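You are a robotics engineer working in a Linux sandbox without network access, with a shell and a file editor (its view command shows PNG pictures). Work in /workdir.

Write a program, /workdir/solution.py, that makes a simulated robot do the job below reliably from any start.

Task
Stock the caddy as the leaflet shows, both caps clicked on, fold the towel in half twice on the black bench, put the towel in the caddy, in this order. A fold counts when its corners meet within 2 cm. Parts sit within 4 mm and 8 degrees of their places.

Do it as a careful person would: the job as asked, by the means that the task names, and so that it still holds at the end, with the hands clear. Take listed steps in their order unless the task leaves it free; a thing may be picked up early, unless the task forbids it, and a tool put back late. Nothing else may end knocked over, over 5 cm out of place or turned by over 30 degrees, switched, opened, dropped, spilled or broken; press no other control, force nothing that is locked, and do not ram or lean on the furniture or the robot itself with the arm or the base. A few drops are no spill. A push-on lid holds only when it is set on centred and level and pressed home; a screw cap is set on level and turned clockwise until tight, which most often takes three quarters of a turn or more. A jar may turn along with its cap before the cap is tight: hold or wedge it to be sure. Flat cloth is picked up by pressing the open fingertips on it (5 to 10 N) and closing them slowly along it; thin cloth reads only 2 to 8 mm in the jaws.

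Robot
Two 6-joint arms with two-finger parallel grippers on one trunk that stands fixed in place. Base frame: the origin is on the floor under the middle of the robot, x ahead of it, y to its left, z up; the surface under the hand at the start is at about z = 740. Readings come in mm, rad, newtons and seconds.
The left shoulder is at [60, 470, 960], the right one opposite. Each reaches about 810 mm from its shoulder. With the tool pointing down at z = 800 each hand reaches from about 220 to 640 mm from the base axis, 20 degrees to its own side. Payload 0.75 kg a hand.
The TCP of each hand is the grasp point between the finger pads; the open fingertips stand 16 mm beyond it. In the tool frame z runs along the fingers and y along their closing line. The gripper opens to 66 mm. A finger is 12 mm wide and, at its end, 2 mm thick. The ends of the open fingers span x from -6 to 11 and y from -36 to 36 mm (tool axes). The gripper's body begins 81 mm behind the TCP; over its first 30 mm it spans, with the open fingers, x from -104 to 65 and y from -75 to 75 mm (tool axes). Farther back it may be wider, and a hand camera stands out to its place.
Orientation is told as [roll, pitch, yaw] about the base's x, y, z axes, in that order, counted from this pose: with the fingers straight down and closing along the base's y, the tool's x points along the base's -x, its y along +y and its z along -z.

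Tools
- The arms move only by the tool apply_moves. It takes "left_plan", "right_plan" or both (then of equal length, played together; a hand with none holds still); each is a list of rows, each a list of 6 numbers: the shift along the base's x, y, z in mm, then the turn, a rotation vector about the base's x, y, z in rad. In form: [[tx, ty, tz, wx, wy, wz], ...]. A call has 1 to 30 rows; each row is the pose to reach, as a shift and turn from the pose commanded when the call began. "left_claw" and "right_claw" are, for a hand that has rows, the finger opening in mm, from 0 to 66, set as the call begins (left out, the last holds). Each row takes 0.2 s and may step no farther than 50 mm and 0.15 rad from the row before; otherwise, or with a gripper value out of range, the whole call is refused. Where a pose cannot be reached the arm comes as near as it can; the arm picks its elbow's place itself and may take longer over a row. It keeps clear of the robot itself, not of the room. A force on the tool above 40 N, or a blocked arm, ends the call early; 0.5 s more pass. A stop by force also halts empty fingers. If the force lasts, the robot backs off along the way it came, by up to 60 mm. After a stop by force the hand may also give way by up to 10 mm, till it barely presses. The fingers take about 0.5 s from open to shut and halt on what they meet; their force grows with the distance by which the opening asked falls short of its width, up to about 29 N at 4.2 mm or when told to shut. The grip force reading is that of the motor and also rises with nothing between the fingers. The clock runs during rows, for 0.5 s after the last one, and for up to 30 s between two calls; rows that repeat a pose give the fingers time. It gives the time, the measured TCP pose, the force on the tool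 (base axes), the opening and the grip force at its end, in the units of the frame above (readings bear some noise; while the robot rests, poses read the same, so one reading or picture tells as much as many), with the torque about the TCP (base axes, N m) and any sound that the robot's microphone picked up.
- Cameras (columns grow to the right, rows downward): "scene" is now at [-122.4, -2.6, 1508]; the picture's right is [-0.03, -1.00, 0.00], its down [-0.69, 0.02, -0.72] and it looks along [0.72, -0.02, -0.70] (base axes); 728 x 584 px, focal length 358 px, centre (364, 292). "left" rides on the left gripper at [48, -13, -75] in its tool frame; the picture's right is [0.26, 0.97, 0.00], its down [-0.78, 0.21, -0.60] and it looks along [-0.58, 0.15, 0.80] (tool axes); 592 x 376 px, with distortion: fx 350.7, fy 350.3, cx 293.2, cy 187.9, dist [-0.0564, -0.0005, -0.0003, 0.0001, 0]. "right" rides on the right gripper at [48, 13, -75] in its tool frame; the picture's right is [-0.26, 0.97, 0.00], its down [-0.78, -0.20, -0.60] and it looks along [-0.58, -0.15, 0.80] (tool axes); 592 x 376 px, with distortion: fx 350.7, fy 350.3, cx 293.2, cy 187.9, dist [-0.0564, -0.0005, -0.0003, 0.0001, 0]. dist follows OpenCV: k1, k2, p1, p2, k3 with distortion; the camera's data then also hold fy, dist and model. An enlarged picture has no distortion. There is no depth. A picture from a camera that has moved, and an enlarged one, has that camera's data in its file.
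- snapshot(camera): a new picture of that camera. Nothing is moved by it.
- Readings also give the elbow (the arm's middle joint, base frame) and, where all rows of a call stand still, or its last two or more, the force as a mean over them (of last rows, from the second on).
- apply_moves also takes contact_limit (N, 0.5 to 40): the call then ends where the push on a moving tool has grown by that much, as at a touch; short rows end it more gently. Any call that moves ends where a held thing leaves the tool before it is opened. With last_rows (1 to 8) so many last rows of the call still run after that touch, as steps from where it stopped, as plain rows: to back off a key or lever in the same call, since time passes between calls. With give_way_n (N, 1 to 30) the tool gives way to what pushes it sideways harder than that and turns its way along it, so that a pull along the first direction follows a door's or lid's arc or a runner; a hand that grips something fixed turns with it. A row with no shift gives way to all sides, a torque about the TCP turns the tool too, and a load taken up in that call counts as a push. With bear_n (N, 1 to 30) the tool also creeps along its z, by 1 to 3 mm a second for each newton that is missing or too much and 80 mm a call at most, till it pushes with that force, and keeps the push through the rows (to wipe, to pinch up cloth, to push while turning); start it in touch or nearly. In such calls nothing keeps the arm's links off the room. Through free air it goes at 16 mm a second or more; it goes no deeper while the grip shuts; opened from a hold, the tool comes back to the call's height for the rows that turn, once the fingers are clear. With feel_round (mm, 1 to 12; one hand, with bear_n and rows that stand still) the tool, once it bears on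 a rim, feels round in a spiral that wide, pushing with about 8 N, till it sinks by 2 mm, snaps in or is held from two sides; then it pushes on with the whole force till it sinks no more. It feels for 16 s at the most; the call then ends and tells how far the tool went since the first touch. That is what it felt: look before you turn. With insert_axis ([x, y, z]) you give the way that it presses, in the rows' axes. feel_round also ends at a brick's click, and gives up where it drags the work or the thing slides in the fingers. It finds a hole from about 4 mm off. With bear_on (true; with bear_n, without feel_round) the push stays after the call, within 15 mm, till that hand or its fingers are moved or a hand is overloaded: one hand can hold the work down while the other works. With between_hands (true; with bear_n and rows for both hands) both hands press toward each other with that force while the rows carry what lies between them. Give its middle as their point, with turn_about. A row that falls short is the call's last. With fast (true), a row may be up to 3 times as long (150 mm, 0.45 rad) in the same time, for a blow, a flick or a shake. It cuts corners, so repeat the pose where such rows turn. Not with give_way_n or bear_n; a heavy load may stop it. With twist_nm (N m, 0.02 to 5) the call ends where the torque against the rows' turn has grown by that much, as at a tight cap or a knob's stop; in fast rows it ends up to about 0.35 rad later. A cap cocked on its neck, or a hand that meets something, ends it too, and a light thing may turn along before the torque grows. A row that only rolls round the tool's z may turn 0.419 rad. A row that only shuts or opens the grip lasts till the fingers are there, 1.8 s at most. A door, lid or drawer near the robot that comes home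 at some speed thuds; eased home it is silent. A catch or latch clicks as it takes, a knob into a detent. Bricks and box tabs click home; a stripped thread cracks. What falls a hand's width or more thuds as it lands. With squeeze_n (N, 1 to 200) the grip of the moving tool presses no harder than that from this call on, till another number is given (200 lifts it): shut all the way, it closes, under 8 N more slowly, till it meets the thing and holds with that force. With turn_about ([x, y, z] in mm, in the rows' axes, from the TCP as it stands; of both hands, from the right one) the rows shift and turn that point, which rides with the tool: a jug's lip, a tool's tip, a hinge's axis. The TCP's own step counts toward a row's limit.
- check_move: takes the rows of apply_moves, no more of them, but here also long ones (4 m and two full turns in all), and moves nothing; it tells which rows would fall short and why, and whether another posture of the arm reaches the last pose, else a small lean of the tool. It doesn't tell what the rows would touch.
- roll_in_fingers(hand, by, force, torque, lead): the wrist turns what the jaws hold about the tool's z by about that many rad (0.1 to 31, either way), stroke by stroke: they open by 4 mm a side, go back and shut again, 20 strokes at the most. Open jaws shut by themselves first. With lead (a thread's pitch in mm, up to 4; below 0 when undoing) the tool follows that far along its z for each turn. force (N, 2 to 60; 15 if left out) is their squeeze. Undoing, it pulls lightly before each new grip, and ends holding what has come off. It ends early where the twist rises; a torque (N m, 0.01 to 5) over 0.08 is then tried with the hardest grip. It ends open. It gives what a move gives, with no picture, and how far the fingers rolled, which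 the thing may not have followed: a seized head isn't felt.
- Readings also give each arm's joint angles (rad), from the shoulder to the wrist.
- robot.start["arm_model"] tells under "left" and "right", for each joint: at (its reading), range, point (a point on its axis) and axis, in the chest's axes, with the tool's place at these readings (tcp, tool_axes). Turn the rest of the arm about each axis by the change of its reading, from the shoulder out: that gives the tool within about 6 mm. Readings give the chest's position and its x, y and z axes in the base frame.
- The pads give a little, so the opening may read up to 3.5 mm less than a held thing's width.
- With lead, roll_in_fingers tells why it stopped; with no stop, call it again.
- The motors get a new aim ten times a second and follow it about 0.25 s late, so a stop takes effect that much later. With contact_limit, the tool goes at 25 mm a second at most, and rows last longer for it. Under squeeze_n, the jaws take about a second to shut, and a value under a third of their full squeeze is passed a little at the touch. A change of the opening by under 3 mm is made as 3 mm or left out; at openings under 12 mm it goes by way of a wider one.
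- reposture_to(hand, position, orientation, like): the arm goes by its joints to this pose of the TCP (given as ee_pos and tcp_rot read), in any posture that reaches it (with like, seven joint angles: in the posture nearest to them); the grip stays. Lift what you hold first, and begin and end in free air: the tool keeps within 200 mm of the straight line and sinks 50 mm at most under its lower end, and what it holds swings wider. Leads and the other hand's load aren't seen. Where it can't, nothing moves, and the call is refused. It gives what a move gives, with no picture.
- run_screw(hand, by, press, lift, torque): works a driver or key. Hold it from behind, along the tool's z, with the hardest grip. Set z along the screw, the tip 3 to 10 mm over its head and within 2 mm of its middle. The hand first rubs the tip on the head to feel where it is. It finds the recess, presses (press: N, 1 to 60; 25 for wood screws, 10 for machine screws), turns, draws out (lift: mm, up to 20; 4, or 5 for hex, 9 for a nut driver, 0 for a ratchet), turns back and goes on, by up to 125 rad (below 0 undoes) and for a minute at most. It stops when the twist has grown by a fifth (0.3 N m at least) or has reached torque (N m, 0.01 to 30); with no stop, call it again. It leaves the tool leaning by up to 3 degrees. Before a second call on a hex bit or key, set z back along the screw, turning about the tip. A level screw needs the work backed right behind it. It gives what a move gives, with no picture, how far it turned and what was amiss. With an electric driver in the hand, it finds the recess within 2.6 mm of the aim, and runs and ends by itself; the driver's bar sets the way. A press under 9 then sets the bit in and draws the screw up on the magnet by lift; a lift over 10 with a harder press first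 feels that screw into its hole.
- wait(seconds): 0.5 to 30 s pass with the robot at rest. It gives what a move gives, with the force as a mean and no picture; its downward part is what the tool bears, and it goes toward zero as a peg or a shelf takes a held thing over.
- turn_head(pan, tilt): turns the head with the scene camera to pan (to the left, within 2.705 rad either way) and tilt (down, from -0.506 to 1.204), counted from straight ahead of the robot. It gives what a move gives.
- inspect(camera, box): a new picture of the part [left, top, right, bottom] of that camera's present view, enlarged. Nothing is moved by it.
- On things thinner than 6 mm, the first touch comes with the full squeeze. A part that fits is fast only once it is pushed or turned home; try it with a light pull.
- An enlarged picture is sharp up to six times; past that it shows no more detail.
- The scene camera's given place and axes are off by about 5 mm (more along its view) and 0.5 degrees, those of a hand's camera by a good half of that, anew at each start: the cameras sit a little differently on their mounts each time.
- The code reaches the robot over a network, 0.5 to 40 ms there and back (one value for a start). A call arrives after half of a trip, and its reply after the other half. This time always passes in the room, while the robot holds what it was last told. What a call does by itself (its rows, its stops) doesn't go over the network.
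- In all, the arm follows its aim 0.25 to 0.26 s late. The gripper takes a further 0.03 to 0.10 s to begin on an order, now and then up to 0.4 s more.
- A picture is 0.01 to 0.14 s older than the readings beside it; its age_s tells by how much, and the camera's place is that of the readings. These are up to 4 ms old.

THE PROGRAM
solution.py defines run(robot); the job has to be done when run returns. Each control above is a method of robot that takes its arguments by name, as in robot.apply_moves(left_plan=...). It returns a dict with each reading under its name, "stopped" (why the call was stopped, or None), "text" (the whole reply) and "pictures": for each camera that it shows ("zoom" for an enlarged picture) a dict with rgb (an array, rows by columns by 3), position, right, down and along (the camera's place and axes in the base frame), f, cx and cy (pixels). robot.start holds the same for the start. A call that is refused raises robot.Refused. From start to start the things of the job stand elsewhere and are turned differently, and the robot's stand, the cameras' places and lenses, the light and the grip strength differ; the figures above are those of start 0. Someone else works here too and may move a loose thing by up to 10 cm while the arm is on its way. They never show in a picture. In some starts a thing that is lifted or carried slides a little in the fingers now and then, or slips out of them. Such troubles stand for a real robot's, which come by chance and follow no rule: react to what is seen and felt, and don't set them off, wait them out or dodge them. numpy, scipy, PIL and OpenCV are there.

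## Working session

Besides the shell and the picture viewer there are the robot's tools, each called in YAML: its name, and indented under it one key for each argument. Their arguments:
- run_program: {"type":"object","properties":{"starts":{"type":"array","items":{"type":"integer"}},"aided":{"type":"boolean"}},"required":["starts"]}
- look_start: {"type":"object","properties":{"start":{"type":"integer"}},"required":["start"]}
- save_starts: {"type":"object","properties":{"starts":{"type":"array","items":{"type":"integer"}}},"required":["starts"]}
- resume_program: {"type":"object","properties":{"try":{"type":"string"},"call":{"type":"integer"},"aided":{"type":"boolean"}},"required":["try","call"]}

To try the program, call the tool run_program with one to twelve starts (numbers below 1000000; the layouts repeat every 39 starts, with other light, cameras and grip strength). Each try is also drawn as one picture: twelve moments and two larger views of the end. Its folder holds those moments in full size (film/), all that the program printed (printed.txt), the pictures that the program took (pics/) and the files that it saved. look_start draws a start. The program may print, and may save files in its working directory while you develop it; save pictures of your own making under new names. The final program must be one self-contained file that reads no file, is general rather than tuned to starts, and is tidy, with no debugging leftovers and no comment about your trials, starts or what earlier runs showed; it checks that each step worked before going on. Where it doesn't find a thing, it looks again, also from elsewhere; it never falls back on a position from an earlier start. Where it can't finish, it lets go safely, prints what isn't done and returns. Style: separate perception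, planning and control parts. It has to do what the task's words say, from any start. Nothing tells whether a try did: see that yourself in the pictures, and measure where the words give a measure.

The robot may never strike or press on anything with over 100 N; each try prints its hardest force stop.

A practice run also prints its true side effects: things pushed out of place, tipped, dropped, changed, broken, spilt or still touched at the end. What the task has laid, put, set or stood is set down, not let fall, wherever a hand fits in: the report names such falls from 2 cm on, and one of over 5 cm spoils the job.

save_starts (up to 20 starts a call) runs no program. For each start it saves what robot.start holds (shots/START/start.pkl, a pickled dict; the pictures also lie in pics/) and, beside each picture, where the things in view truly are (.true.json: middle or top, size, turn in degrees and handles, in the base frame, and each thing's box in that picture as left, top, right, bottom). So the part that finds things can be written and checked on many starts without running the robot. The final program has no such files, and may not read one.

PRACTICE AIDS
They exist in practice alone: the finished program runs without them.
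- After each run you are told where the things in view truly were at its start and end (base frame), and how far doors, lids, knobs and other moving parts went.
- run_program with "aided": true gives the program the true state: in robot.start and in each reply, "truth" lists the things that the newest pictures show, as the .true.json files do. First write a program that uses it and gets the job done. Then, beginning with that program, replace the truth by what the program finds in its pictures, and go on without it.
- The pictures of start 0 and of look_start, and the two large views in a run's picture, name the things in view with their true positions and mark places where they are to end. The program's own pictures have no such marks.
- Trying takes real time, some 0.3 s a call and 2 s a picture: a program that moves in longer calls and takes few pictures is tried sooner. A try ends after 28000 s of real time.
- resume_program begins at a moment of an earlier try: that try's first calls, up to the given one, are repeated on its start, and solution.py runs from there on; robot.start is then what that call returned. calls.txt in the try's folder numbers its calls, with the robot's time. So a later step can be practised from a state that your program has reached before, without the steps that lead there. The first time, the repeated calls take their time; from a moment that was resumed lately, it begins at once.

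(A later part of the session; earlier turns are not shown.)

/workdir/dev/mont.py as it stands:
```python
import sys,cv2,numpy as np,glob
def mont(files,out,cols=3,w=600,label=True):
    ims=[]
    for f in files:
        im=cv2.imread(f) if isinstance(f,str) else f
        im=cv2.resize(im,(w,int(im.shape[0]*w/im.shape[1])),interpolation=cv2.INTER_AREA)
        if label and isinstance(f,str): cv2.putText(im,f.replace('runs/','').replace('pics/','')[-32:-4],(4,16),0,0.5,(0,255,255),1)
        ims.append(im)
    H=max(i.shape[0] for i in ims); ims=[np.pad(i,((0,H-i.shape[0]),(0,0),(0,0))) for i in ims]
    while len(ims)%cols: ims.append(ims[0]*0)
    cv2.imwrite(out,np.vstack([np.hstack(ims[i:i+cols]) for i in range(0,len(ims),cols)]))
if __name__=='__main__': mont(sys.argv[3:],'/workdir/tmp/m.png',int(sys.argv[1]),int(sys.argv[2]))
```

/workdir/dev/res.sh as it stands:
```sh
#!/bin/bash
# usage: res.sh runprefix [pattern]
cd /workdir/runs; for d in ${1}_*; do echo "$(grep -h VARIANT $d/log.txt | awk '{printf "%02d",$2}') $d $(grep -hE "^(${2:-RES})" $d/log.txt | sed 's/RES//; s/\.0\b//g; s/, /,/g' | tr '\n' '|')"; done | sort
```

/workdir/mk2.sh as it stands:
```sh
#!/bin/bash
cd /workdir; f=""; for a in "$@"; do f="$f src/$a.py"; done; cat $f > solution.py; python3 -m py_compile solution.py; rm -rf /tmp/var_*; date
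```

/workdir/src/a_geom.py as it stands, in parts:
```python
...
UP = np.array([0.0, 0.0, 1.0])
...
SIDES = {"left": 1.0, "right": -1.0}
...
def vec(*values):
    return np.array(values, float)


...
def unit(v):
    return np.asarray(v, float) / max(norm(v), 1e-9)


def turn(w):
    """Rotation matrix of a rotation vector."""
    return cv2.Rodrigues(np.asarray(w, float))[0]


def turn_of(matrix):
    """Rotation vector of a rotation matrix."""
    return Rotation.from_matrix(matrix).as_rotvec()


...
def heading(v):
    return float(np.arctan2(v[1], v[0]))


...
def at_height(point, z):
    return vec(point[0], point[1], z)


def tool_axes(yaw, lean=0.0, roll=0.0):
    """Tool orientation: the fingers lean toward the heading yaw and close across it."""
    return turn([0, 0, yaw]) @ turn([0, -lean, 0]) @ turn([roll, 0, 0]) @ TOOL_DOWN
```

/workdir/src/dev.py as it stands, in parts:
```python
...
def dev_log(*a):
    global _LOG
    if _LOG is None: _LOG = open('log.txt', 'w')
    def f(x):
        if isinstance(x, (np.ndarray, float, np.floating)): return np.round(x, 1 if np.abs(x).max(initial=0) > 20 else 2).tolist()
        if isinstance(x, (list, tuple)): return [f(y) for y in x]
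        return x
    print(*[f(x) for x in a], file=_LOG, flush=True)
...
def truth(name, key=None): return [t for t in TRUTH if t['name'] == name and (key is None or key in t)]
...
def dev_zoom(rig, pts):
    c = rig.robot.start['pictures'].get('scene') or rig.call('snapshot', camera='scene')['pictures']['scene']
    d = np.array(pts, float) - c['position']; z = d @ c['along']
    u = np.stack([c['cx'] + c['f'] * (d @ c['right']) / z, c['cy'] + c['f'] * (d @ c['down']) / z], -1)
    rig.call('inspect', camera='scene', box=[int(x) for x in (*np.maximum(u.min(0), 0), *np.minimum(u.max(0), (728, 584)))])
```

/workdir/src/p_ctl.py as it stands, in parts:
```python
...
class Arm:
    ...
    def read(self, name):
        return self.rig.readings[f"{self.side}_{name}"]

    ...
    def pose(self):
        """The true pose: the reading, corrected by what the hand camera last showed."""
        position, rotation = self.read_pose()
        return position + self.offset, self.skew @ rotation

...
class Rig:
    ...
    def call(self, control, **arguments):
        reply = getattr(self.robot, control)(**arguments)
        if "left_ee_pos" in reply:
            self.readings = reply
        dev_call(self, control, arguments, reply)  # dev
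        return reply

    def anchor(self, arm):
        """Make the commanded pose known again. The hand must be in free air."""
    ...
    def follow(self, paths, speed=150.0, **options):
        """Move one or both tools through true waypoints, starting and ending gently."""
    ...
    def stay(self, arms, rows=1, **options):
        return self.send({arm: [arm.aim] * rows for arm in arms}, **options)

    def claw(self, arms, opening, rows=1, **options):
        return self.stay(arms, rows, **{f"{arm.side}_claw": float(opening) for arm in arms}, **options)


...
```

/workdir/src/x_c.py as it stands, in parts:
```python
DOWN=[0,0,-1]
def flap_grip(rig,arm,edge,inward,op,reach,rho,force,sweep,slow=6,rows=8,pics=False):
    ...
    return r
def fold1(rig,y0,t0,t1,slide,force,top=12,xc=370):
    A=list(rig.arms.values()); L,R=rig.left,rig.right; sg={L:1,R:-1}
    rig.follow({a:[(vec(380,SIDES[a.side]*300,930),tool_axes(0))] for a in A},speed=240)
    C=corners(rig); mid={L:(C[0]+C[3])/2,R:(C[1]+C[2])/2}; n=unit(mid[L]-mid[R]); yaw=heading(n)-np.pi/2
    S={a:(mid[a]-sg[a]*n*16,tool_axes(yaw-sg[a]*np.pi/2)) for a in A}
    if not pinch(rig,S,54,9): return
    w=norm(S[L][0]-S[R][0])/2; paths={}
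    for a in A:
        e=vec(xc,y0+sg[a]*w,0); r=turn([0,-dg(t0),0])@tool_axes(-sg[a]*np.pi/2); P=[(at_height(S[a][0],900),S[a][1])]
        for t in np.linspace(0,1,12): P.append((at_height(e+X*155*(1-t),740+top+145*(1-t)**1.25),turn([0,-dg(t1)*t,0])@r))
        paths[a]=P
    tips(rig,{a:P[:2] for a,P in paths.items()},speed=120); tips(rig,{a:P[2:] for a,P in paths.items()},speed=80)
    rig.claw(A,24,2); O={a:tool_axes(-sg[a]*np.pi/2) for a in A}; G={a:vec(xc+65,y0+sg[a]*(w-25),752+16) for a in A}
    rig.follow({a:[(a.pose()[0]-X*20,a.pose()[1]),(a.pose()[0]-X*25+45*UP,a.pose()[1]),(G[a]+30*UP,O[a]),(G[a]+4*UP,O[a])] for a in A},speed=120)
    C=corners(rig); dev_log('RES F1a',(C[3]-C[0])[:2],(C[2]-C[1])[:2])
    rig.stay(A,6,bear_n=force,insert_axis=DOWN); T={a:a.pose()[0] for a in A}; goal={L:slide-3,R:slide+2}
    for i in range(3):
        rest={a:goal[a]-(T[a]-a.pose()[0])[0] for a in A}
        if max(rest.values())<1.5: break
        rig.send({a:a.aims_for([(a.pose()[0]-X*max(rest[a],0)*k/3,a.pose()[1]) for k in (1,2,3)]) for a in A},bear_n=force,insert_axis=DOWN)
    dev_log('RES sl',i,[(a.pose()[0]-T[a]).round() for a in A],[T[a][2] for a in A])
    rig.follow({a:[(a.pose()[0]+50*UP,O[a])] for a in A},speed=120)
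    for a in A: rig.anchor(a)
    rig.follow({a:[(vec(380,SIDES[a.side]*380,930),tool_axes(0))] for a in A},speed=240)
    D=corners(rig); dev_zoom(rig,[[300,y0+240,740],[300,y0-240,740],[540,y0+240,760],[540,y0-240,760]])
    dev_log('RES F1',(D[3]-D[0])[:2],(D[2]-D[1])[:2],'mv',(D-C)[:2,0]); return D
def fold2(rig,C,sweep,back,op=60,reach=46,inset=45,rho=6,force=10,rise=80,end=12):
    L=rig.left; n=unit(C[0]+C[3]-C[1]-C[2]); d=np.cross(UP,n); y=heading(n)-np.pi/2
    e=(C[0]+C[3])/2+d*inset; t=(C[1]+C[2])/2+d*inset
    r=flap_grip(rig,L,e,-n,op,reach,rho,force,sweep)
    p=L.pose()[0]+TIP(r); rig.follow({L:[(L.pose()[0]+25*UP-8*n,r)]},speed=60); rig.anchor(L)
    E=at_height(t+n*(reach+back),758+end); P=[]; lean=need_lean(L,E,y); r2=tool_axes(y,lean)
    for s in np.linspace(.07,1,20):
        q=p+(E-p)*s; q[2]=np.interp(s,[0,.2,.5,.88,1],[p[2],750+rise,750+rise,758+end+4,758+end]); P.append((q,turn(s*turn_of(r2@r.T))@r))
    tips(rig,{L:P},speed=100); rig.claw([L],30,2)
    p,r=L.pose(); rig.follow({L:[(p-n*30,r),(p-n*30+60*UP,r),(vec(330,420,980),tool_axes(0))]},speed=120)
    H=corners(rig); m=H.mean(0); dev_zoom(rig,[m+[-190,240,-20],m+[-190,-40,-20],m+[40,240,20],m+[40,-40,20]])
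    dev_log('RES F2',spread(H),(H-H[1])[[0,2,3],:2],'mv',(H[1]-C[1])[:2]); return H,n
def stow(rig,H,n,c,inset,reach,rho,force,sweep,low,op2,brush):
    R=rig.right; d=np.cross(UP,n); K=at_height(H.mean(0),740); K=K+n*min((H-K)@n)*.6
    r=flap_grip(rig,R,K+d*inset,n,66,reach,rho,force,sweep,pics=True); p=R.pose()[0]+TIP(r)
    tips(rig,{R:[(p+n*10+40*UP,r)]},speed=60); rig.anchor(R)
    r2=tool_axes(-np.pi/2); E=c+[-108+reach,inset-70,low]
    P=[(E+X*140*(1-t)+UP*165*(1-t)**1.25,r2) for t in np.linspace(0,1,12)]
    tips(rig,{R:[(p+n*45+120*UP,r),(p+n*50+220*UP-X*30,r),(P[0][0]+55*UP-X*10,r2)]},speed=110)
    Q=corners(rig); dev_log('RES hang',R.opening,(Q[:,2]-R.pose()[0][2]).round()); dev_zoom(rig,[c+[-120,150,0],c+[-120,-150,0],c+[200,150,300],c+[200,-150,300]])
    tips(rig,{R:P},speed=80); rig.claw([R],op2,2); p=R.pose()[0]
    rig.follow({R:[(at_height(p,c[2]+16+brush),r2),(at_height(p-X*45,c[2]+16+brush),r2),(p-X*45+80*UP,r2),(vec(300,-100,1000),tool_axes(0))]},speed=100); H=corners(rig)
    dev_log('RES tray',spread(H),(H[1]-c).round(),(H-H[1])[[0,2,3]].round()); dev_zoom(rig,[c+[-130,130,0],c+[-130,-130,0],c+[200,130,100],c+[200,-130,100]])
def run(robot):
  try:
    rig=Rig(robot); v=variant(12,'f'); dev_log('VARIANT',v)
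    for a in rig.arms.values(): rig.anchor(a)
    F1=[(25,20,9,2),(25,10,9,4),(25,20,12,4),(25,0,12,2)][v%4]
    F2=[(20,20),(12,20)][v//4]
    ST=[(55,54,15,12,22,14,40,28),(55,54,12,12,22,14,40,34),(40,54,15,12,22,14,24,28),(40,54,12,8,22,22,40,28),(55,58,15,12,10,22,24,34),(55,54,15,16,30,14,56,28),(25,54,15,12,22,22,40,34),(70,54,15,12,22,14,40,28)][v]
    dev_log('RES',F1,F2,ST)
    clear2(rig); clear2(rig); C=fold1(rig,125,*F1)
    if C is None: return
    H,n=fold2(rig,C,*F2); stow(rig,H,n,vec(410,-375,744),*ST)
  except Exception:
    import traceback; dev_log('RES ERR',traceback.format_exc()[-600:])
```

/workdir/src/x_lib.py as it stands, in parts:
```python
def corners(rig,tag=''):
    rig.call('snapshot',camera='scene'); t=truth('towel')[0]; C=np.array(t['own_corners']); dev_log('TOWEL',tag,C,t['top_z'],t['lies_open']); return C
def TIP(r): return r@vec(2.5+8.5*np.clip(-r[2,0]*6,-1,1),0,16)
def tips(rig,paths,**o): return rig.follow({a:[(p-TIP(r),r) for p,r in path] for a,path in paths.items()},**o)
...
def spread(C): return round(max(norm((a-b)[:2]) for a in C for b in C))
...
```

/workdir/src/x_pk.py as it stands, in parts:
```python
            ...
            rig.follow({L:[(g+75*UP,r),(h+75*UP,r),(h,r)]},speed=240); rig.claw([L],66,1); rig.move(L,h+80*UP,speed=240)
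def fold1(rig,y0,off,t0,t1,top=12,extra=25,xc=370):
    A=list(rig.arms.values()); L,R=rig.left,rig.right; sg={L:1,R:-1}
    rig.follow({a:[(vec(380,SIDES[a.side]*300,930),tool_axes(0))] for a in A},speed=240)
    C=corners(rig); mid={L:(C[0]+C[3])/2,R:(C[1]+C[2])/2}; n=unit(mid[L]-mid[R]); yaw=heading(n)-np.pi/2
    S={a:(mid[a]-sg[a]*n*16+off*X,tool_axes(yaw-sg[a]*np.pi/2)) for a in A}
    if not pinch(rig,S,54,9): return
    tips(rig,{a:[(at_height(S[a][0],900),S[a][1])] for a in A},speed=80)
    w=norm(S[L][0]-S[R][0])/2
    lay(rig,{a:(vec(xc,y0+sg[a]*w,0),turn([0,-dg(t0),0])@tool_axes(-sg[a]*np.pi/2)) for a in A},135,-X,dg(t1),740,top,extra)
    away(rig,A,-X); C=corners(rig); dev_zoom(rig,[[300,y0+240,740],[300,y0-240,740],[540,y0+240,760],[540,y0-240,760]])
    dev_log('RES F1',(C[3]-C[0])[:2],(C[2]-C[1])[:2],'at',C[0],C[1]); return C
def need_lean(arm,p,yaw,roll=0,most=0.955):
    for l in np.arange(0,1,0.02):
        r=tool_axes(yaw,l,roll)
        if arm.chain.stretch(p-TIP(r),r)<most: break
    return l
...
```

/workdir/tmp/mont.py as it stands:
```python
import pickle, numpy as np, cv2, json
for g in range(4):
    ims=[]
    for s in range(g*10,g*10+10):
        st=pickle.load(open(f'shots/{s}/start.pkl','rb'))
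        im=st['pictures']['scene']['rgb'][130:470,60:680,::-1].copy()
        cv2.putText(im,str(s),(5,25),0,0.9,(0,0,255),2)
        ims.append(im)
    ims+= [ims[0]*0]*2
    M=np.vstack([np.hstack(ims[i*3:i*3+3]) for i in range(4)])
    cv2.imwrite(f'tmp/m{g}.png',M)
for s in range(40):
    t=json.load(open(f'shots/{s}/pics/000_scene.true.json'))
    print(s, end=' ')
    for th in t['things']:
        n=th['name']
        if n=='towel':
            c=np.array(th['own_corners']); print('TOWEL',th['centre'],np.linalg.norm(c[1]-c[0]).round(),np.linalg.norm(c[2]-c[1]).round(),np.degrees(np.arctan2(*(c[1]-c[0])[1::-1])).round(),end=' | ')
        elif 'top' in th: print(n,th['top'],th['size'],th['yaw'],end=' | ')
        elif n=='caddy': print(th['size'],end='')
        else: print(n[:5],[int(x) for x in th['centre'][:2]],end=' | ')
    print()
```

run_program:
  starts: [23,140,179,218,101,257,296,335]
  aided: true

```text
start 23: the program ran to its end; ended at 112 s after 64 calls; force stops 0; side effects: none; picture: runs/022_start23/film.png
truly, at the start (base frame, mm): round brush middle [291.0, 258.0, 768.0], turned -108.0 degrees; red tape roll middle [744.0, 230.0, 749.0], turned -55.0 degrees; blue tape roll middle [450.0, 245.0, 749.0], turned 56.0 degrees; waste bag roll middle [440.0, 438.0, 770.0], turned -33.0 degrees; peg cap middle [629.0, 247.0, 748.0], turned -99.0 degrees; peg cap middle [562.0, 209.0, 748.0], turned -4.0 degrees; towel middle [432.0, -39.0, 743.0], its own corners [[295.0, 180.0, 743.0], [267.0, -221.0, 743.0], [563.0, -251.0, 743.0], [590.0, 150.0, 743.0]], 100% lying open; black bench top [564.0, -30.0, 740.0], turned 0.0 degrees; caddy top [410.0, -375.0, 744.0], turned -90.0 degrees; caddy middle [448.0, -375.0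, 790.0], turned -90.0 degrees
truly, at the end (base frame, mm): round brush middle [288.0, 254.0, 768.0], turned -105.0 degrees; red tape roll middle [744.0, 230.0, 749.0], turned -55.0 degrees; blue tape roll middle [402.0, 493.0, 749.0], turned 59.0 degrees; waste bag roll middle [440.0, 438.0, 770.0], turned -33.0 degrees; peg cap middle [629.0, 247.0, 748.0], turned -99.0 degrees; peg cap middle [562.0, 209.0, 748.0], turned -4.0 degrees; towel middle [405.0, -384.0, 759.0], its own corners [[321.0, -443.0, 762.0], [299.0, -428.0, 747.0], [296.0, -440.0, 750.0], [306.0, -443.0, 757.0]], 28% lying open; black bench top [564.0, -30.0, 740.0], turned 0.0 degrees; caddy top [410.0, -375.0, 744.0], turned -90.0 degrees; caddy middle [447.0, -375.0, 790.0], turned -90.0 degrees

start 140: the program ran to its end; ended at 111 s after 65 calls; force stops 0; side effects: none; picture: runs/022_start140/film.png
truly, at the start (base frame, mm): round brush middle [291.0, 258.0, 768.0], turned -108.0 degrees; red tape roll middle [744.0, 230.0, 749.0], turned -55.0 degrees; blue tape roll middle [450.0, 245.0, 749.0], turned 56.0 degrees; waste bag roll middle [440.0, 438.0, 770.0], turned -33.0 degrees; peg cap middle [629.0, 247.0, 748.0], turned -99.0 degrees; peg cap middle [562.0, 209.0, 748.0], turned -4.0 degrees; towel middle [432.0, -39.0, 743.0], its own corners [[295.0, 180.0, 743.0], [267.0, -221.0, 743.0], [563.0, -251.0, 743.0], [590.0, 150.0, 743.0]], 100% lying open; black bench top [564.0, -30.0, 740.0], turned 0.0 degrees; caddy top [410.0, -375.0, 744.0], turned -90.0 degrees; caddy middle [448.0, -375.0, 790.0], turned -90.0 degrees
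truly, at the end (base frame, mm): round brush middle [284.0, 248.0, 768.0], turned -102.0 degrees; red tape roll middle [744.0, 230.0, 749.0], turned -55.0 degrees; blue tape roll middle [404.0, 492.0, 749.0], turned 55.0 degrees; waste bag roll middle [440.0, 438.0, 770.0], turned -33.0 degrees; peg cap middle [629.0, 247.0, 748.0], turned -99.0 degrees; peg cap middle [562.0, 209.0, 748.0], turned -4.0 degrees; towel middle [409.0, -385.0, 757.0], its own corners [[320.0, -439.0, 766.0], [308.0, -421.0, 747.0], [304.0, -435.0, 748.0], [307.0, -441.0, 759.0]], 28% lying open; black bench top [564.0, -30.0, 740.0], turned 0.0 degrees; caddy top [410.0, -375.0, 744.0], turned -90.0 degrees; caddy middle [447.0, -375.0, 790.0], turned -90.0 degrees

start 179: the program ran to its end; ended at 128 s after 72 calls; force stops 0; side effects: none; picture: runs/022_start179/film.png
truly, at the start (base frame, mm): round brush middle [291.0, 258.0, 768.0], turned -108.0 degrees; red tape roll middle [744.0, 230.0, 749.0], turned -55.0 degrees; blue tape roll middle [450.0, 245.0, 749.0], turned 56.0 degrees; waste bag roll middle [440.0, 438.0, 770.0], turned -33.0 degrees; peg cap middle [629.0, 247.0, 748.0], turned -99.0 degrees; peg cap middle [562.0, 209.0, 748.0], turned -4.0 degrees; towel middle [432.0, -39.0, 743.0], its own corners [[295.0, 180.0, 743.0], [267.0, -221.0, 743.0], [563.0, -251.0, 743.0], [590.0, 150.0, 743.0]], 100% lying open; black bench top [564.0, -30.0, 740.0], turned 0.0 degrees; caddy top [410.0, -375.0, 744.0], turned -90.0 degrees; caddy middle [448.0, -375.0, 790.0], turned -90.0 degrees
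truly, at the end (base frame, mm): round brush middle [289.0, 255.0, 768.0], turned -106.0 degrees; red tape roll middle [744.0, 230.0, 749.0], turned -55.0 degrees; blue tape roll middle [402.0, 490.0, 749.0], turned 56.0 degrees; waste bag roll middle [440.0, 438.0, 770.0], turned -33.0 degrees; peg cap middle [629.0, 247.0, 748.0], turned -99.0 degrees; peg cap middle [562.0, 209.0, 748.0], turned -4.0 degrees; towel middle [411.0, -395.0, 758.0], its own corners [[332.0, -444.0, 781.0], [302.0, -431.0, 747.0], [298.0, -439.0, 748.0], [320.0, -445.0, 781.0]], 28% lying open; black bench top [564.0, -30.0, 740.0], turned 0.0 degrees; caddy top [410.0, -375.0, 744.0], turned -90.0 degrees; caddy middle [448.0, -375.0, 790.0], turned -90.0 degrees

start 218: the program ran to its end; ended at 115 s after 64 calls; force stops 0; side effects: none; picture: runs/022_start218/film.png
truly, at the start (base frame, mm): round brush middle [291.0, 258.0, 768.0], turned -108.0 degrees; red tape roll middle [744.0, 230.0, 749.0], turned -55.0 degrees; blue tape roll middle [450.0, 245.0, 749.0], turned 56.0 degrees; waste bag roll middle [440.0, 438.0, 770.0], turned -33.0 degrees; peg cap middle [629.0, 247.0, 748.0], turned -99.0 degrees; peg cap middle [562.0, 209.0, 748.0], turned -4.0 degrees; towel middle [432.0, -39.0, 743.0], its own corners [[295.0, 180.0, 743.0], [267.0, -221.0, 743.0], [563.0, -251.0, 743.0], [590.0, 150.0, 743.0]], 100% lying open; black bench top [564.0, -30.0, 740.0], turned 0.0 degrees; caddy top [410.0, -375.0, 744.0], turned -90.0 degrees; caddy middle [448.0, -375.0, 790.0], turned -90.0 degrees
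truly, at the end (base frame, mm): round brush middle [286.0, 251.0, 768.0], turned -104.0 degrees; red tape roll middle [744.0, 230.0, 749.0], turned -55.0 degrees; blue tape roll middle [404.0, 491.0, 749.0], turned 58.0 degrees; waste bag roll middle [440.0, 438.0, 770.0], turned -33.0 degrees; peg cap middle [629.0, 247.0, 748.0], turned -99.0 degrees; peg cap middle [562.0, 209.0, 748.0], turned -4.0 degrees; towel middle [412.0, -391.0, 760.0], its own corners [[332.0, -435.0, 774.0], [308.0, -423.0, 747.0], [318.0, -445.0, 751.0], [313.0, -438.0, 761.0]], 26% lying open; black bench top [564.0, -30.0, 740.0], turned 0.0 degrees; caddy top [410.0, -375.0, 744.0], turned -90.0 degrees; caddy middle [447.0, -375.0, 790.0], turned -90.0 degrees

start 101: the program ran to its end; ended at 69 s after 41 calls; force stops 0; side effects: none; picture: runs/022_start101/film.png
truly, at the start (base frame, mm): round brush middle [291.0, 258.0, 768.0], turned -108.0 degrees; red tape roll middle [744.0, 230.0, 749.0], turned -55.0 degrees; blue tape roll middle [450.0, 245.0, 749.0], turned 56.0 degrees; waste bag roll middle [440.0, 438.0, 770.0], turned -33.0 degrees; peg cap middle [629.0, 247.0, 748.0], turned -99.0 degrees; peg cap middle [562.0, 209.0, 748.0], turned -4.0 degrees; towel middle [432.0, -39.0, 743.0], its own corners [[295.0, 180.0, 743.0], [267.0, -221.0, 743.0], [563.0, -251.0, 743.0], [590.0, 150.0, 743.0]], 100% lying open; black bench top [564.0, -30.0, 740.0], turned 0.0 degrees; caddy top [410.0, -375.0, 744.0], turned -90.0 degrees
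truly, at the end (base frame, mm):

start 257: the program ran to its end; ended at 125 s after 72 calls; force stops 0; side effects: none; picture: runs/022_start257/film.png
truly, at the start (base frame, mm): round brush middle [291.0, 258.0, 768.0], turned -108.0 degrees; red tape roll middle [744.0, 230.0, 749.0], turned -55.0 degrees; blue tape roll middle [450.0, 245.0, 749.0], turned 56.0 degrees; waste bag roll middle [440.0, 438.0, 770.0], turned -33.0 degrees; peg cap middle [629.0, 247.0, 748.0], turned -99.0 degrees; peg cap middle [562.0, 209.0, 748.0], turned -4.0 degrees; towel middle [432.0, -39.0, 743.0], its own corners [[295.0, 180.0, 743.0], [267.0, -221.0, 743.0], [563.0, -251.0, 743.0], [590.0, 150.0, 743.0]], 100% lying open; black bench top [564.0, -30.0, 740.0], turned 0.0 degrees; caddy top [410.0, -375.0, 744.0], turned -90.0 degrees; caddy middle [448.0, -375.0, 790.0], turned -90.0 degrees
truly, at the end (base frame, mm): round brush middle [289.0, 256.0, 768.0], turned -107.0 degrees; red tape roll middle [744.0, 230.0, 749.0], turned -55.0 degrees; blue tape roll middle [460.0, 193.0, 749.0], turned 56.0 degrees; waste bag roll middle [440.0, 438.0, 770.0], turned -33.0 degrees; peg cap middle [629.0, 247.0, 748.0], turned -99.0 degrees; peg cap middle [562.0, 209.0, 748.0], turned -4.0 degrees; towel middle [412.0, -388.0, 759.0], its own corners [[328.0, -442.0, 781.0], [322.0, -430.0, 747.0], [317.0, -448.0, 749.0], [321.0, -452.0, 768.0]], 26% lying open; black bench top [564.0, -30.0, 740.0], turned 0.0 degrees; caddy top [410.0, -375.0, 744.0], turned -90.0 degrees; caddy middle [447.0, -375.0, 790.0], turned -90.0 degrees

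start 296: the program ran to its end; ended at 114 s after 66 calls; force stops 0; side effects: none; picture: runs/022_start296/film.png
truly, at the start (base frame, mm): round brush middle [291.0, 258.0, 768.0], turned -108.0 degrees; red tape roll middle [744.0, 230.0, 749.0], turned -55.0 degrees; blue tape roll middle [450.0, 245.0, 749.0], turned 56.0 degrees; waste bag roll middle [440.0, 438.0, 770.0], turned -33.0 degrees; peg cap middle [629.0, 247.0, 748.0], turned -99.0 degrees; peg cap middle [562.0, 209.0, 748.0], turned -4.0 degrees; towel middle [432.0, -39.0, 743.0], its own corners [[295.0, 180.0, 743.0], [267.0, -221.0, 743.0], [563.0, -251.0, 743.0], [590.0, 150.0, 743.0]], 100% lying open; black bench top [564.0, -30.0, 740.0], turned 0.0 degrees; caddy top [410.0, -375.0, 744.0], turned -90.0 degrees; caddy middle [448.0, -375.0, 790.0], turned -90.0 degrees
truly, at the end (base frame, mm): round brush middle [286.0, 251.0, 768.0], turned -105.0 degrees; red tape roll middle [744.0, 230.0, 749.0], turned -55.0 degrees; blue tape roll middle [403.0, 491.0, 749.0], turned 58.0 degrees; waste bag roll middle [440.0, 438.0, 770.0], turned -33.0 degrees; peg cap middle [629.0, 247.0, 748.0], turned -99.0 degrees; peg cap middle [562.0, 209.0, 748.0], turned -4.0 degrees; towel middle [352.0, -355.0, 764.0], its own corners [[346.0, -399.0, 771.0], [290.0, -440.0, 772.0], [245.0, -355.0, 744.0], [343.0, -395.0, 799.0]], 26% lying open; black bench top [564.0, -30.0, 740.0], turned 0.0 degrees; caddy top [410.0, -375.0, 744.0], turned -90.0 degrees; caddy middle [447.0, -375.0, 790.0], turned -90.0 degrees

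start 335: the program ran to its end; ended at 115 s after 68 calls; force stops 0; side effects: none; picture: runs/022_start335/film.png
truly, at the start (base frame, mm): round brush middle [291.0, 258.0, 768.0], turned -108.0 degrees; red tape roll middle [744.0, 230.0, 749.0], turned -55.0 degrees; blue tape roll middle [450.0, 245.0, 749.0], turned 56.0 degrees; waste bag roll middle [440.0, 438.0, 770.0], turned -33.0 degrees; peg cap middle [629.0, 247.0, 748.0], turned -99.0 degrees; peg cap middle [562.0, 209.0, 748.0], turned -4.0 degrees; towel middle [432.0, -39.0, 743.0], its own corners [[295.0, 180.0, 743.0], [267.0, -221.0, 743.0], [563.0, -251.0, 743.0], [590.0, 150.0, 743.0]], 100% lying open; black bench top [564.0, -30.0, 740.0], turned 0.0 degrees; caddy top [410.0, -375.0, 744.0], turned -90.0 degrees; caddy middle [448.0, -375.0, 790.0], turned -90.0 degrees
truly, at the end (base frame, mm): round brush middle [284.0, 248.0, 768.0], turned -104.0 degrees; red tape roll middle [744.0, 230.0, 749.0], turned -55.0 degrees; blue tape roll middle [405.0, 489.0, 749.0], turned 57.0 degrees; waste bag roll middle [440.0, 438.0, 770.0], turned -33.0 degrees; peg cap middle [629.0, 247.0, 748.0], turned -99.0 degrees; peg cap middle [562.0, 209.0, 748.0], turned -4.0 degrees; towel middle [364.0, -370.0, 763.0], its own corners [[248.0, -387.0, 797.0], [310.0, -427.0, 747.0], [251.0, -369.0, 746.0], [236.0, -373.0, 789.0]], 28% lying open; black bench top [564.0, -30.0, 740.0], turned 0.0 degrees; caddy top [410.0, -375.0, 744.0], turned -90.0 degrees; caddy middle [447.0, -375.0, 790.0], turned -90.0 degrees
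```

```bash
cd /workdir; dev/res.sh 022 | sed 's/| pinch[^|]*|/|/'; cd runs; python3 ../dev/mont.py 4 400 $(for s in $(../dev/res.sh 022 | cut -d' ' -f2); do ls $s/p/*zoom.png | tail -1; done)
```

```text
00 022_start140  [25,20,9,2] [20,20] [55,54,15,12,22,14,40,28]| F1a [4,-10] [9,-9]| sl 2 [[-8,-0,-1],[-12,-2,-1]] [765.2,763.9]| F1 [3,-11] [8,-9] mv [-7,-13]| g [-0,-1,1] [3,-22,2] op 29.1 8| F2 15 [[4,5],[8,-9],[10,-8]] mv [1,1]| g [3,2,0] [8,24,-1] op 42.6 10.8| hang 9.7 [20,-26,-8,30]| tray 22 [-102,-46,3] [[12,-18,19],[-4,-14,1],[-1,-20,12]]|
01 022_start257  [25,10,9,4] [20,20] [55,54,12,12,22,14,40,34]| F1a [6,-10] [7,-9]| sl 2 [[-6,-0,1],[-11,-1,0]] [763.1,762.7]| F1 [6,-9] [6,-9] mv [-4,-15]| g [1,-1,1] [0,-23,1] op 32.8 7.6| F2 23 [[-7,9],[7,-9],[5,-4]] mv [1,-4]| g [-2,-2,-0] [6,27,2] op 37.5 11.6| hang 8.8 [14,-15,-12,22]| tray 22 [-88,-55,3] [[6,-12,34],[-5,-18,2],[-1,-22,21]]|
02 022_start335  [25,20,12,4] [20,20] [40,54,15,12,22,14,24,28]| F1a [5,-12] [7,-10]| sl 2 [[-9,0,0],[-15,0,-0]] [763.1,762.9]| F1 [5,-12] [6,-11] mv [-9,-18]| g [-0,-1,1] [2,-20,1] op 28.8 7.6| F2 18 [[1,7],[6,-10],[5,-8]] mv [1,0]| g [0,0,0] [6,22,-1] op 47.2 10.4| hang 8.4 [23,-15,-5,33]| tray 92 [-100,-52,3] [[-62,40,50],[-59,58,-1],[-74,54,42]]|
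03 022_start179  [25,0,12,2] [20,20] [40,54,12,8,22,22,40,28]| F1a [5,-10] [13,-8]| sl 2 [[-11,0,-1],[-15,-0,-0]] [765.8,763.6]| F1 [6,-11] [13,-9] mv [-11,-18]| g [-1,0,1] [4,-21,1] op 28.4 7.5| F2 31 [[11,21],[13,-10],[15,7]] mv [-6,-15]| g [1,-0,0] [1,29,2] op 32.8 10.4| hang 9.3 [12,-25,3,18]| tray 34 [-108,-56,3] [[30,-13,34],[-4,-8,1],[18,-14,34]]|
04 022_start296  [25,20,9,2] [12,20] [55,58,15,12,10,22,24,34]| F1a [4,-12] [10,-11]| sl 2 [[-8,-1,-0],[-12,-1,-0]] [764.7,763.4]| F1 [5,-12] [10,-11] mv [-7,-16]| g [1,-1,1] [2,-13,1] op 29.4 8.6| F2 19 [[-7,-1],[9,-11],[0,-15]] mv [4,6]| g [3,3,0] [6,13,-2] op 43.5 15| hang 10.8 [26,-12,-6,36]| tray 110 [-120,-65,28] [[56,41,-1],[-45,85,-28],[53,45,27]]|
05 022_start23  [25,10,9,4] [12,20] [55,54,15,16,30,14,56,28]| F1a [9,-11] [7,-10]| sl 2 [[-6,-1,0],[-11,-1,0]] [763.3,762.6]| F1 [8,-12] [7,-10] mv [-3,-14]| g [-0,-0,1] [0,-16,2] op 29.7 7.7| F2 17 [[-1,6],[6,-10],[5,-9]] mv [3,3]| g [-0,-1,-0] [8,33,-2] op 40.9 14| hang 11.2 [20,-11,0,32]| tray 27 [-111,-53,3] [[22,-15,15],[-3,-12,3],[7,-15,10]]|
06 022_start218  [25,20,12,4] [12,20] [25,54,15,12,22,22,40,34]| F1a [7,-9] [9,-7]| sl 2 [[-10,-1,0],[-15,-0,0]] [763.2,762.8]| F1 [7,-8] [9,-7] mv [-9,-15]| g [1,-1,1] [0,-16,1] op 31.8 7.6| F2 23 [[-6,11],[9,-6],[5,-6]] mv [4,-1]| g [1,1,0] [8,22,-1] op 38.2 13.4| hang 11.2 [18,-14,-3,32]| tray 27 [-102,-48,3] [[24,-12,27],[10,-22,4],[5,-15,14]]|
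07 022_start101  [25,0,12,2] [12,20] [70,54,15,12,22,14,40,28]| F1a [8,-10] [8,-9]| sl 2 [[-12,-1,-1],[-16,-0,0]] [765.4,763.2]| ERR ost recent call last):|ls: cannot access '022_start101/p/*zoom.png': No such file or directory
```

View /workdir/tmp/m.png

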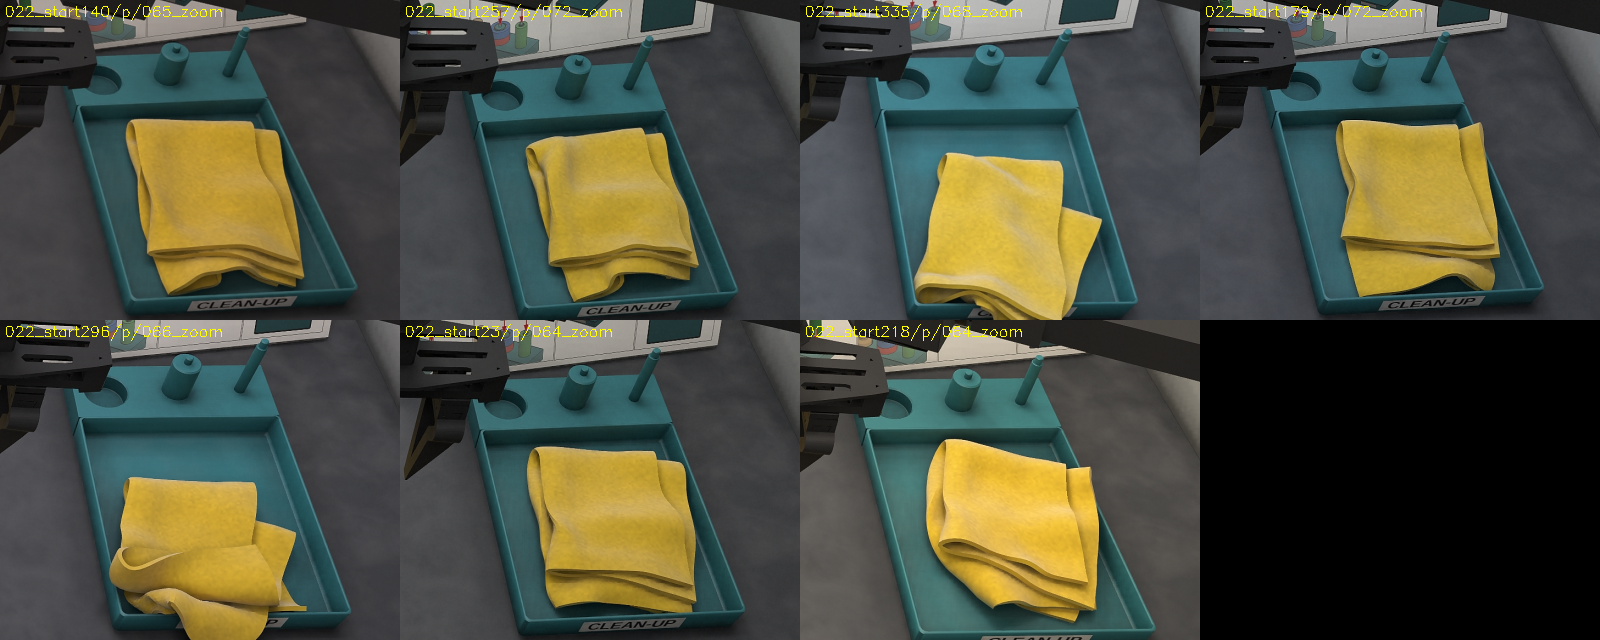

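```bash
cd /workdir/runs; tail -22 022_start101/log.txt | cut -c1-220; ls 022_start101/p | tail -3; python3 ../dev/mont.py 2 600 $(ls 022_start101/p/*.png | tail -2)
```

```text
 # 32 57.4 apply L [433.4, 286.4, 770.5] F [-7.5, 3.3, 1.3] op 24.0 R [433.4, -38.4, 766.7] F [-9.9, -10.4, 2.5] op 24.0  
TOWEL  [[481.0, 325.0, 743.0], [487.0, -69.0, 743.0], [495.0, -78.0, 748.0], [489.0, 315.0, 749.0]] 771.0 0.52
RES F1a [8.0, -10.0] [8.0, -9.0]
 # 34 59.2 apply L [433.9, 286.1, 765.4] F [-6.9, 3.5, 4.2] op 24.0 R [434.6, -36.7, 763.2] F [-7.0, -7.2, 6.4] op 24.0 {'bear_n': 2, 'insert_axis': [0, 0, -1]} 
 # 35 60.4 apply L [430.1, 286.3, 764.0] F [8.7, -2.3, -0.5] op 24.0 R [428.6, -38.6, 762.9] F [10.8, 9.9, 2.2] op 23.7 {'bear_n': 2, 'insert_axis': [0, 0, -1]} 
 # 36 61.5 apply L [422.4, 285.3, 764.5] F [8.6, -3.2, -2.5] op 24.0 R [418.4, -37.2, 763.2] F [9.7, 8.6, 0.5] op 23.7 {'bear_n': 2, 'insert_axis': [0, 0, -1]} 
RES sl 2 [[-12.0, -1.0, -1.0], [-16.0, -0.0, 0.0]] [765.4, 763.2]
 # 37 63.1 apply L [418.8, 284.6, 815.2] F [-1.0, 0.7, -4.5] op 24.0 R [410.7, -35.9, 811.6] F [-0.8, -1.0, -4.1] op 24.0  
 # 38 63.8 repos L [422.9, 282.1, 818.4] F [-4.6, 2.0, -1.2] op 24.0 {'hand': 'left'} 
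 # 39 64.6 repos R [416.6, -35.4, 814.4] F [0.4, 1.7, -4.4] op 24.0 {'hand': 'right'} 
 # 40 69.2 apply L [380.7, 380.0, 929.5] F [8.4, -1.3, -1.2] op 24.0 R [380.3, -380.3, 931.1] F [7.3, 2.6, -1.2] op 24.0  
RES ERR ost recent call last):
  File "solution.py", line 507, in run
    clear2(rig); clear2(rig); C=fold1(rig,125,*F1)
                                ~~~~~^^^^^^^^^^^^^
  File "solution.py", line 474, in fold1
    D=corners(rig); dev_zoom(rig,[[300,y0+240,740],[300,y0-240,740],[540,y0+240,760],[540,y0-240,760]])
  File "solution.py", line 334, in corners
    rig.call('snapshot',camera='scene'); t=truth('towel')[0]; C=np.array(t['own_corners']); dev_log('TOWEL',tag,C,t['top_z'],t['lies_open']); return C
                                           ~~~~~~~~~~~~~~^^^
IndexError: list index out of range

033_scene.png
041_scene.json
041_scene.png
```

View /workdir/tmp/m.png

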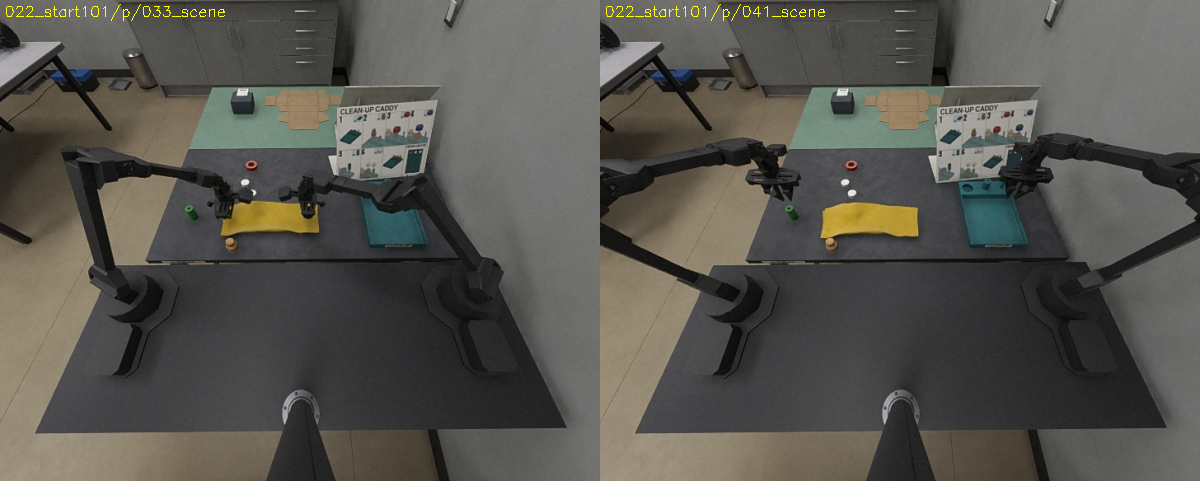

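```bash
cd /workdir
python3 - <<'E'
s=open('src/x_c.py').read()
i=s.index("    rig.claw(A,24,2); O="); j=s.index("    D=corners(rig); dev_zoom")
s=s[:i]+"    rig.claw(A,24,2); rig.follow({a:[(a.pose()[0]-X*20,a.pose()[1]),(a.pose()[0]-X*25+45*UP,a.pose()[1]),(vec(380,SIDES[a.side]*380,930),tool_axes(0))] for a in A},speed=180)\n"+s[j:]
s=s.replace(",'mv',(D-C)[:2,0])",")").replace("t0,t1,slide,force,top=12","t0,t1,top=12")
i=s.index("def fold2"); j=s.index("def stow")
s=s[:i]+'''def fold2(rig,C,sweep,slow,prof,end,op2,back=17,op=60,reach=46,inset=45,rho=6,force=10):
    L=rig.left; n=unit(C[0]+C[3]-C[1]-C[2]); d=np.cross(UP,n); y=heading(n)-np.pi/2
    e=(C[0]+C[3])/2+d*inset
    r=flap_grip(rig,L,e,-n,op,reach,rho,force,sweep,slow)
    p=L.pose()[0]+TIP(r); rig.follow({L:[(L.pose()[0]+25*UP-8*n,r)]},speed=60); rig.anchor(L)
    C1=corners(rig); t=(C1[1]+C1[2])/2+d*inset
    E=at_height(t+n*(reach+back),758+end); P=[]; lean=need_lean(L,E,y); r2=tool_axes(y,lean)
    for s in np.linspace(.07,1,20):
        q=p+(E-p)*s; q[2]=np.interp(s,[0,.2,.5,.88,1],[p[2],750+prof[0],750+prof[0],758+end+prof[1],758+end]); P.append((q,turn(s*turn_of(r2@r.T))@r))
    tips(rig,{L:P[:14]},speed=100); C2=corners(rig); tips(rig,{L:P[14:]},speed=100); C3=corners(rig); err=L.pose()[0]+TIP(r2)-E; rig.claw([L],op2,2)
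    p,r=L.pose(); rig.follow({L:[(p-n*30,r),(p-n*30+60*UP,r),(vec(330,420,980),tool_axes(0))]},speed=120)
    H=corners(rig); m=H.mean(0); dev_zoom(rig,[m+[-190,240,-20],m+[-190,-40,-20],m+[40,240,20],m+[40,-40,20]])
    dev_log('RES F2',spread(H),(H-H[1])[[0,2,3],:2],'mv',[(b[1]-a[1])[:2] for a,b in zip([C,C1,C2,C3],[C1,C2,C3,H])],'err',err.round()); return H,n
'''+s[j:]
s=s.replace("low,op2,brush):","iron):").replace("E=c+[-108+reach,inset-70,low]","E=c+[-100+reach,inset-66,14]")
i=s.index("    tips(rig,{R:P},speed=80); rig.claw([R],op2"); j=s.index("    dev_log('RES tray'")
s=s[:i]+'''    tips(rig,{R:P},speed=80); rig.claw([R],48,2); p=R.pose()[0]; Z=lambda x,h,y=0:at_height(p+X*x+Y*y,c[2]+16+h)
    rig.follow({R:[(Z(0,30),r2),(Z(-40,34),r2),(Z(-40,75),r2)]},speed=100); H=corners(rig); dev_log('RES t0',spread(H),(H-H[1])[[0,2,3]].round())
    kind,a,b=iron
    if kind=='press':
        rig.follow({R:[(Z(a,70),r2),(Z(a,24),r2)]},right_claw=b); rig.stay([R],6,bear_n=8,insert_axis=DOWN)
    if kind=='spread':
        r2=tool_axes(0); rig.follow({R:[(Z(a,70),r2),(Z(a,24),r2)]},right_claw=4); rig.stay([R],5,bear_n=b,insert_axis=DOWN); rig.claw([R],66,4,bear_n=b,insert_axis=DOWN)
    if kind=='stroke':
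        rig.follow({R:[(Z(25,70),r2),(Z(15,a),r2),(Z(-35,a,b),r2)]},right_claw=4,speed=60)
    rig.follow({R:[(R.pose()[0]+70*UP,r2),(vec(300,-100,1000),tool_axes(0))]},speed=150); H=corners(rig)
'''+s[j:]
i=s.index("    F1=["); j=s.index("    dev_log('RES',F1")
s=s[:i]+'''    F1=[(25,20),(25,10)][v%2]
    F2=[(16,6,(80,4),12,30),(16,12,(60,4),12,44),(16,12,(80,30),12,44),(16,12,(60,20),20,44)][v//2]
    ST=[(55,54,15,12,22,('press',-10,40)),(55,54,15,12,22,('spread',-25,6)),(55,54,15,12,22,('stroke',22,0)),(55,54,15,12,22,('stroke',18,-25)),(80,54,15,12,22,('press',-25,10)),(80,54,15,12,22,('spread',-25,6)),(95,54,15,12,22,('stroke',22,0)),(55,50,12,12,22,('spread',-20,12))][v]
'''+s[j:]
open('src/x_c.py','w').write(s)
s=open('src/x_lib.py').read()
s=s.replace("rig.call('snapshot',camera='scene'); t=truth('towel')[0];","rig.call('snapshot',camera='scene')\n    if not truth('towel'): rig.call('snapshot',camera='scene')\n    t=truth('towel')[0];")
open('src/x_lib.py','w').write(s)
E
./mk2.sh a_geom dev k_kin p_ctl x_lib x_pk x_c
```

```text
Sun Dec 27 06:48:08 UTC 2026
```

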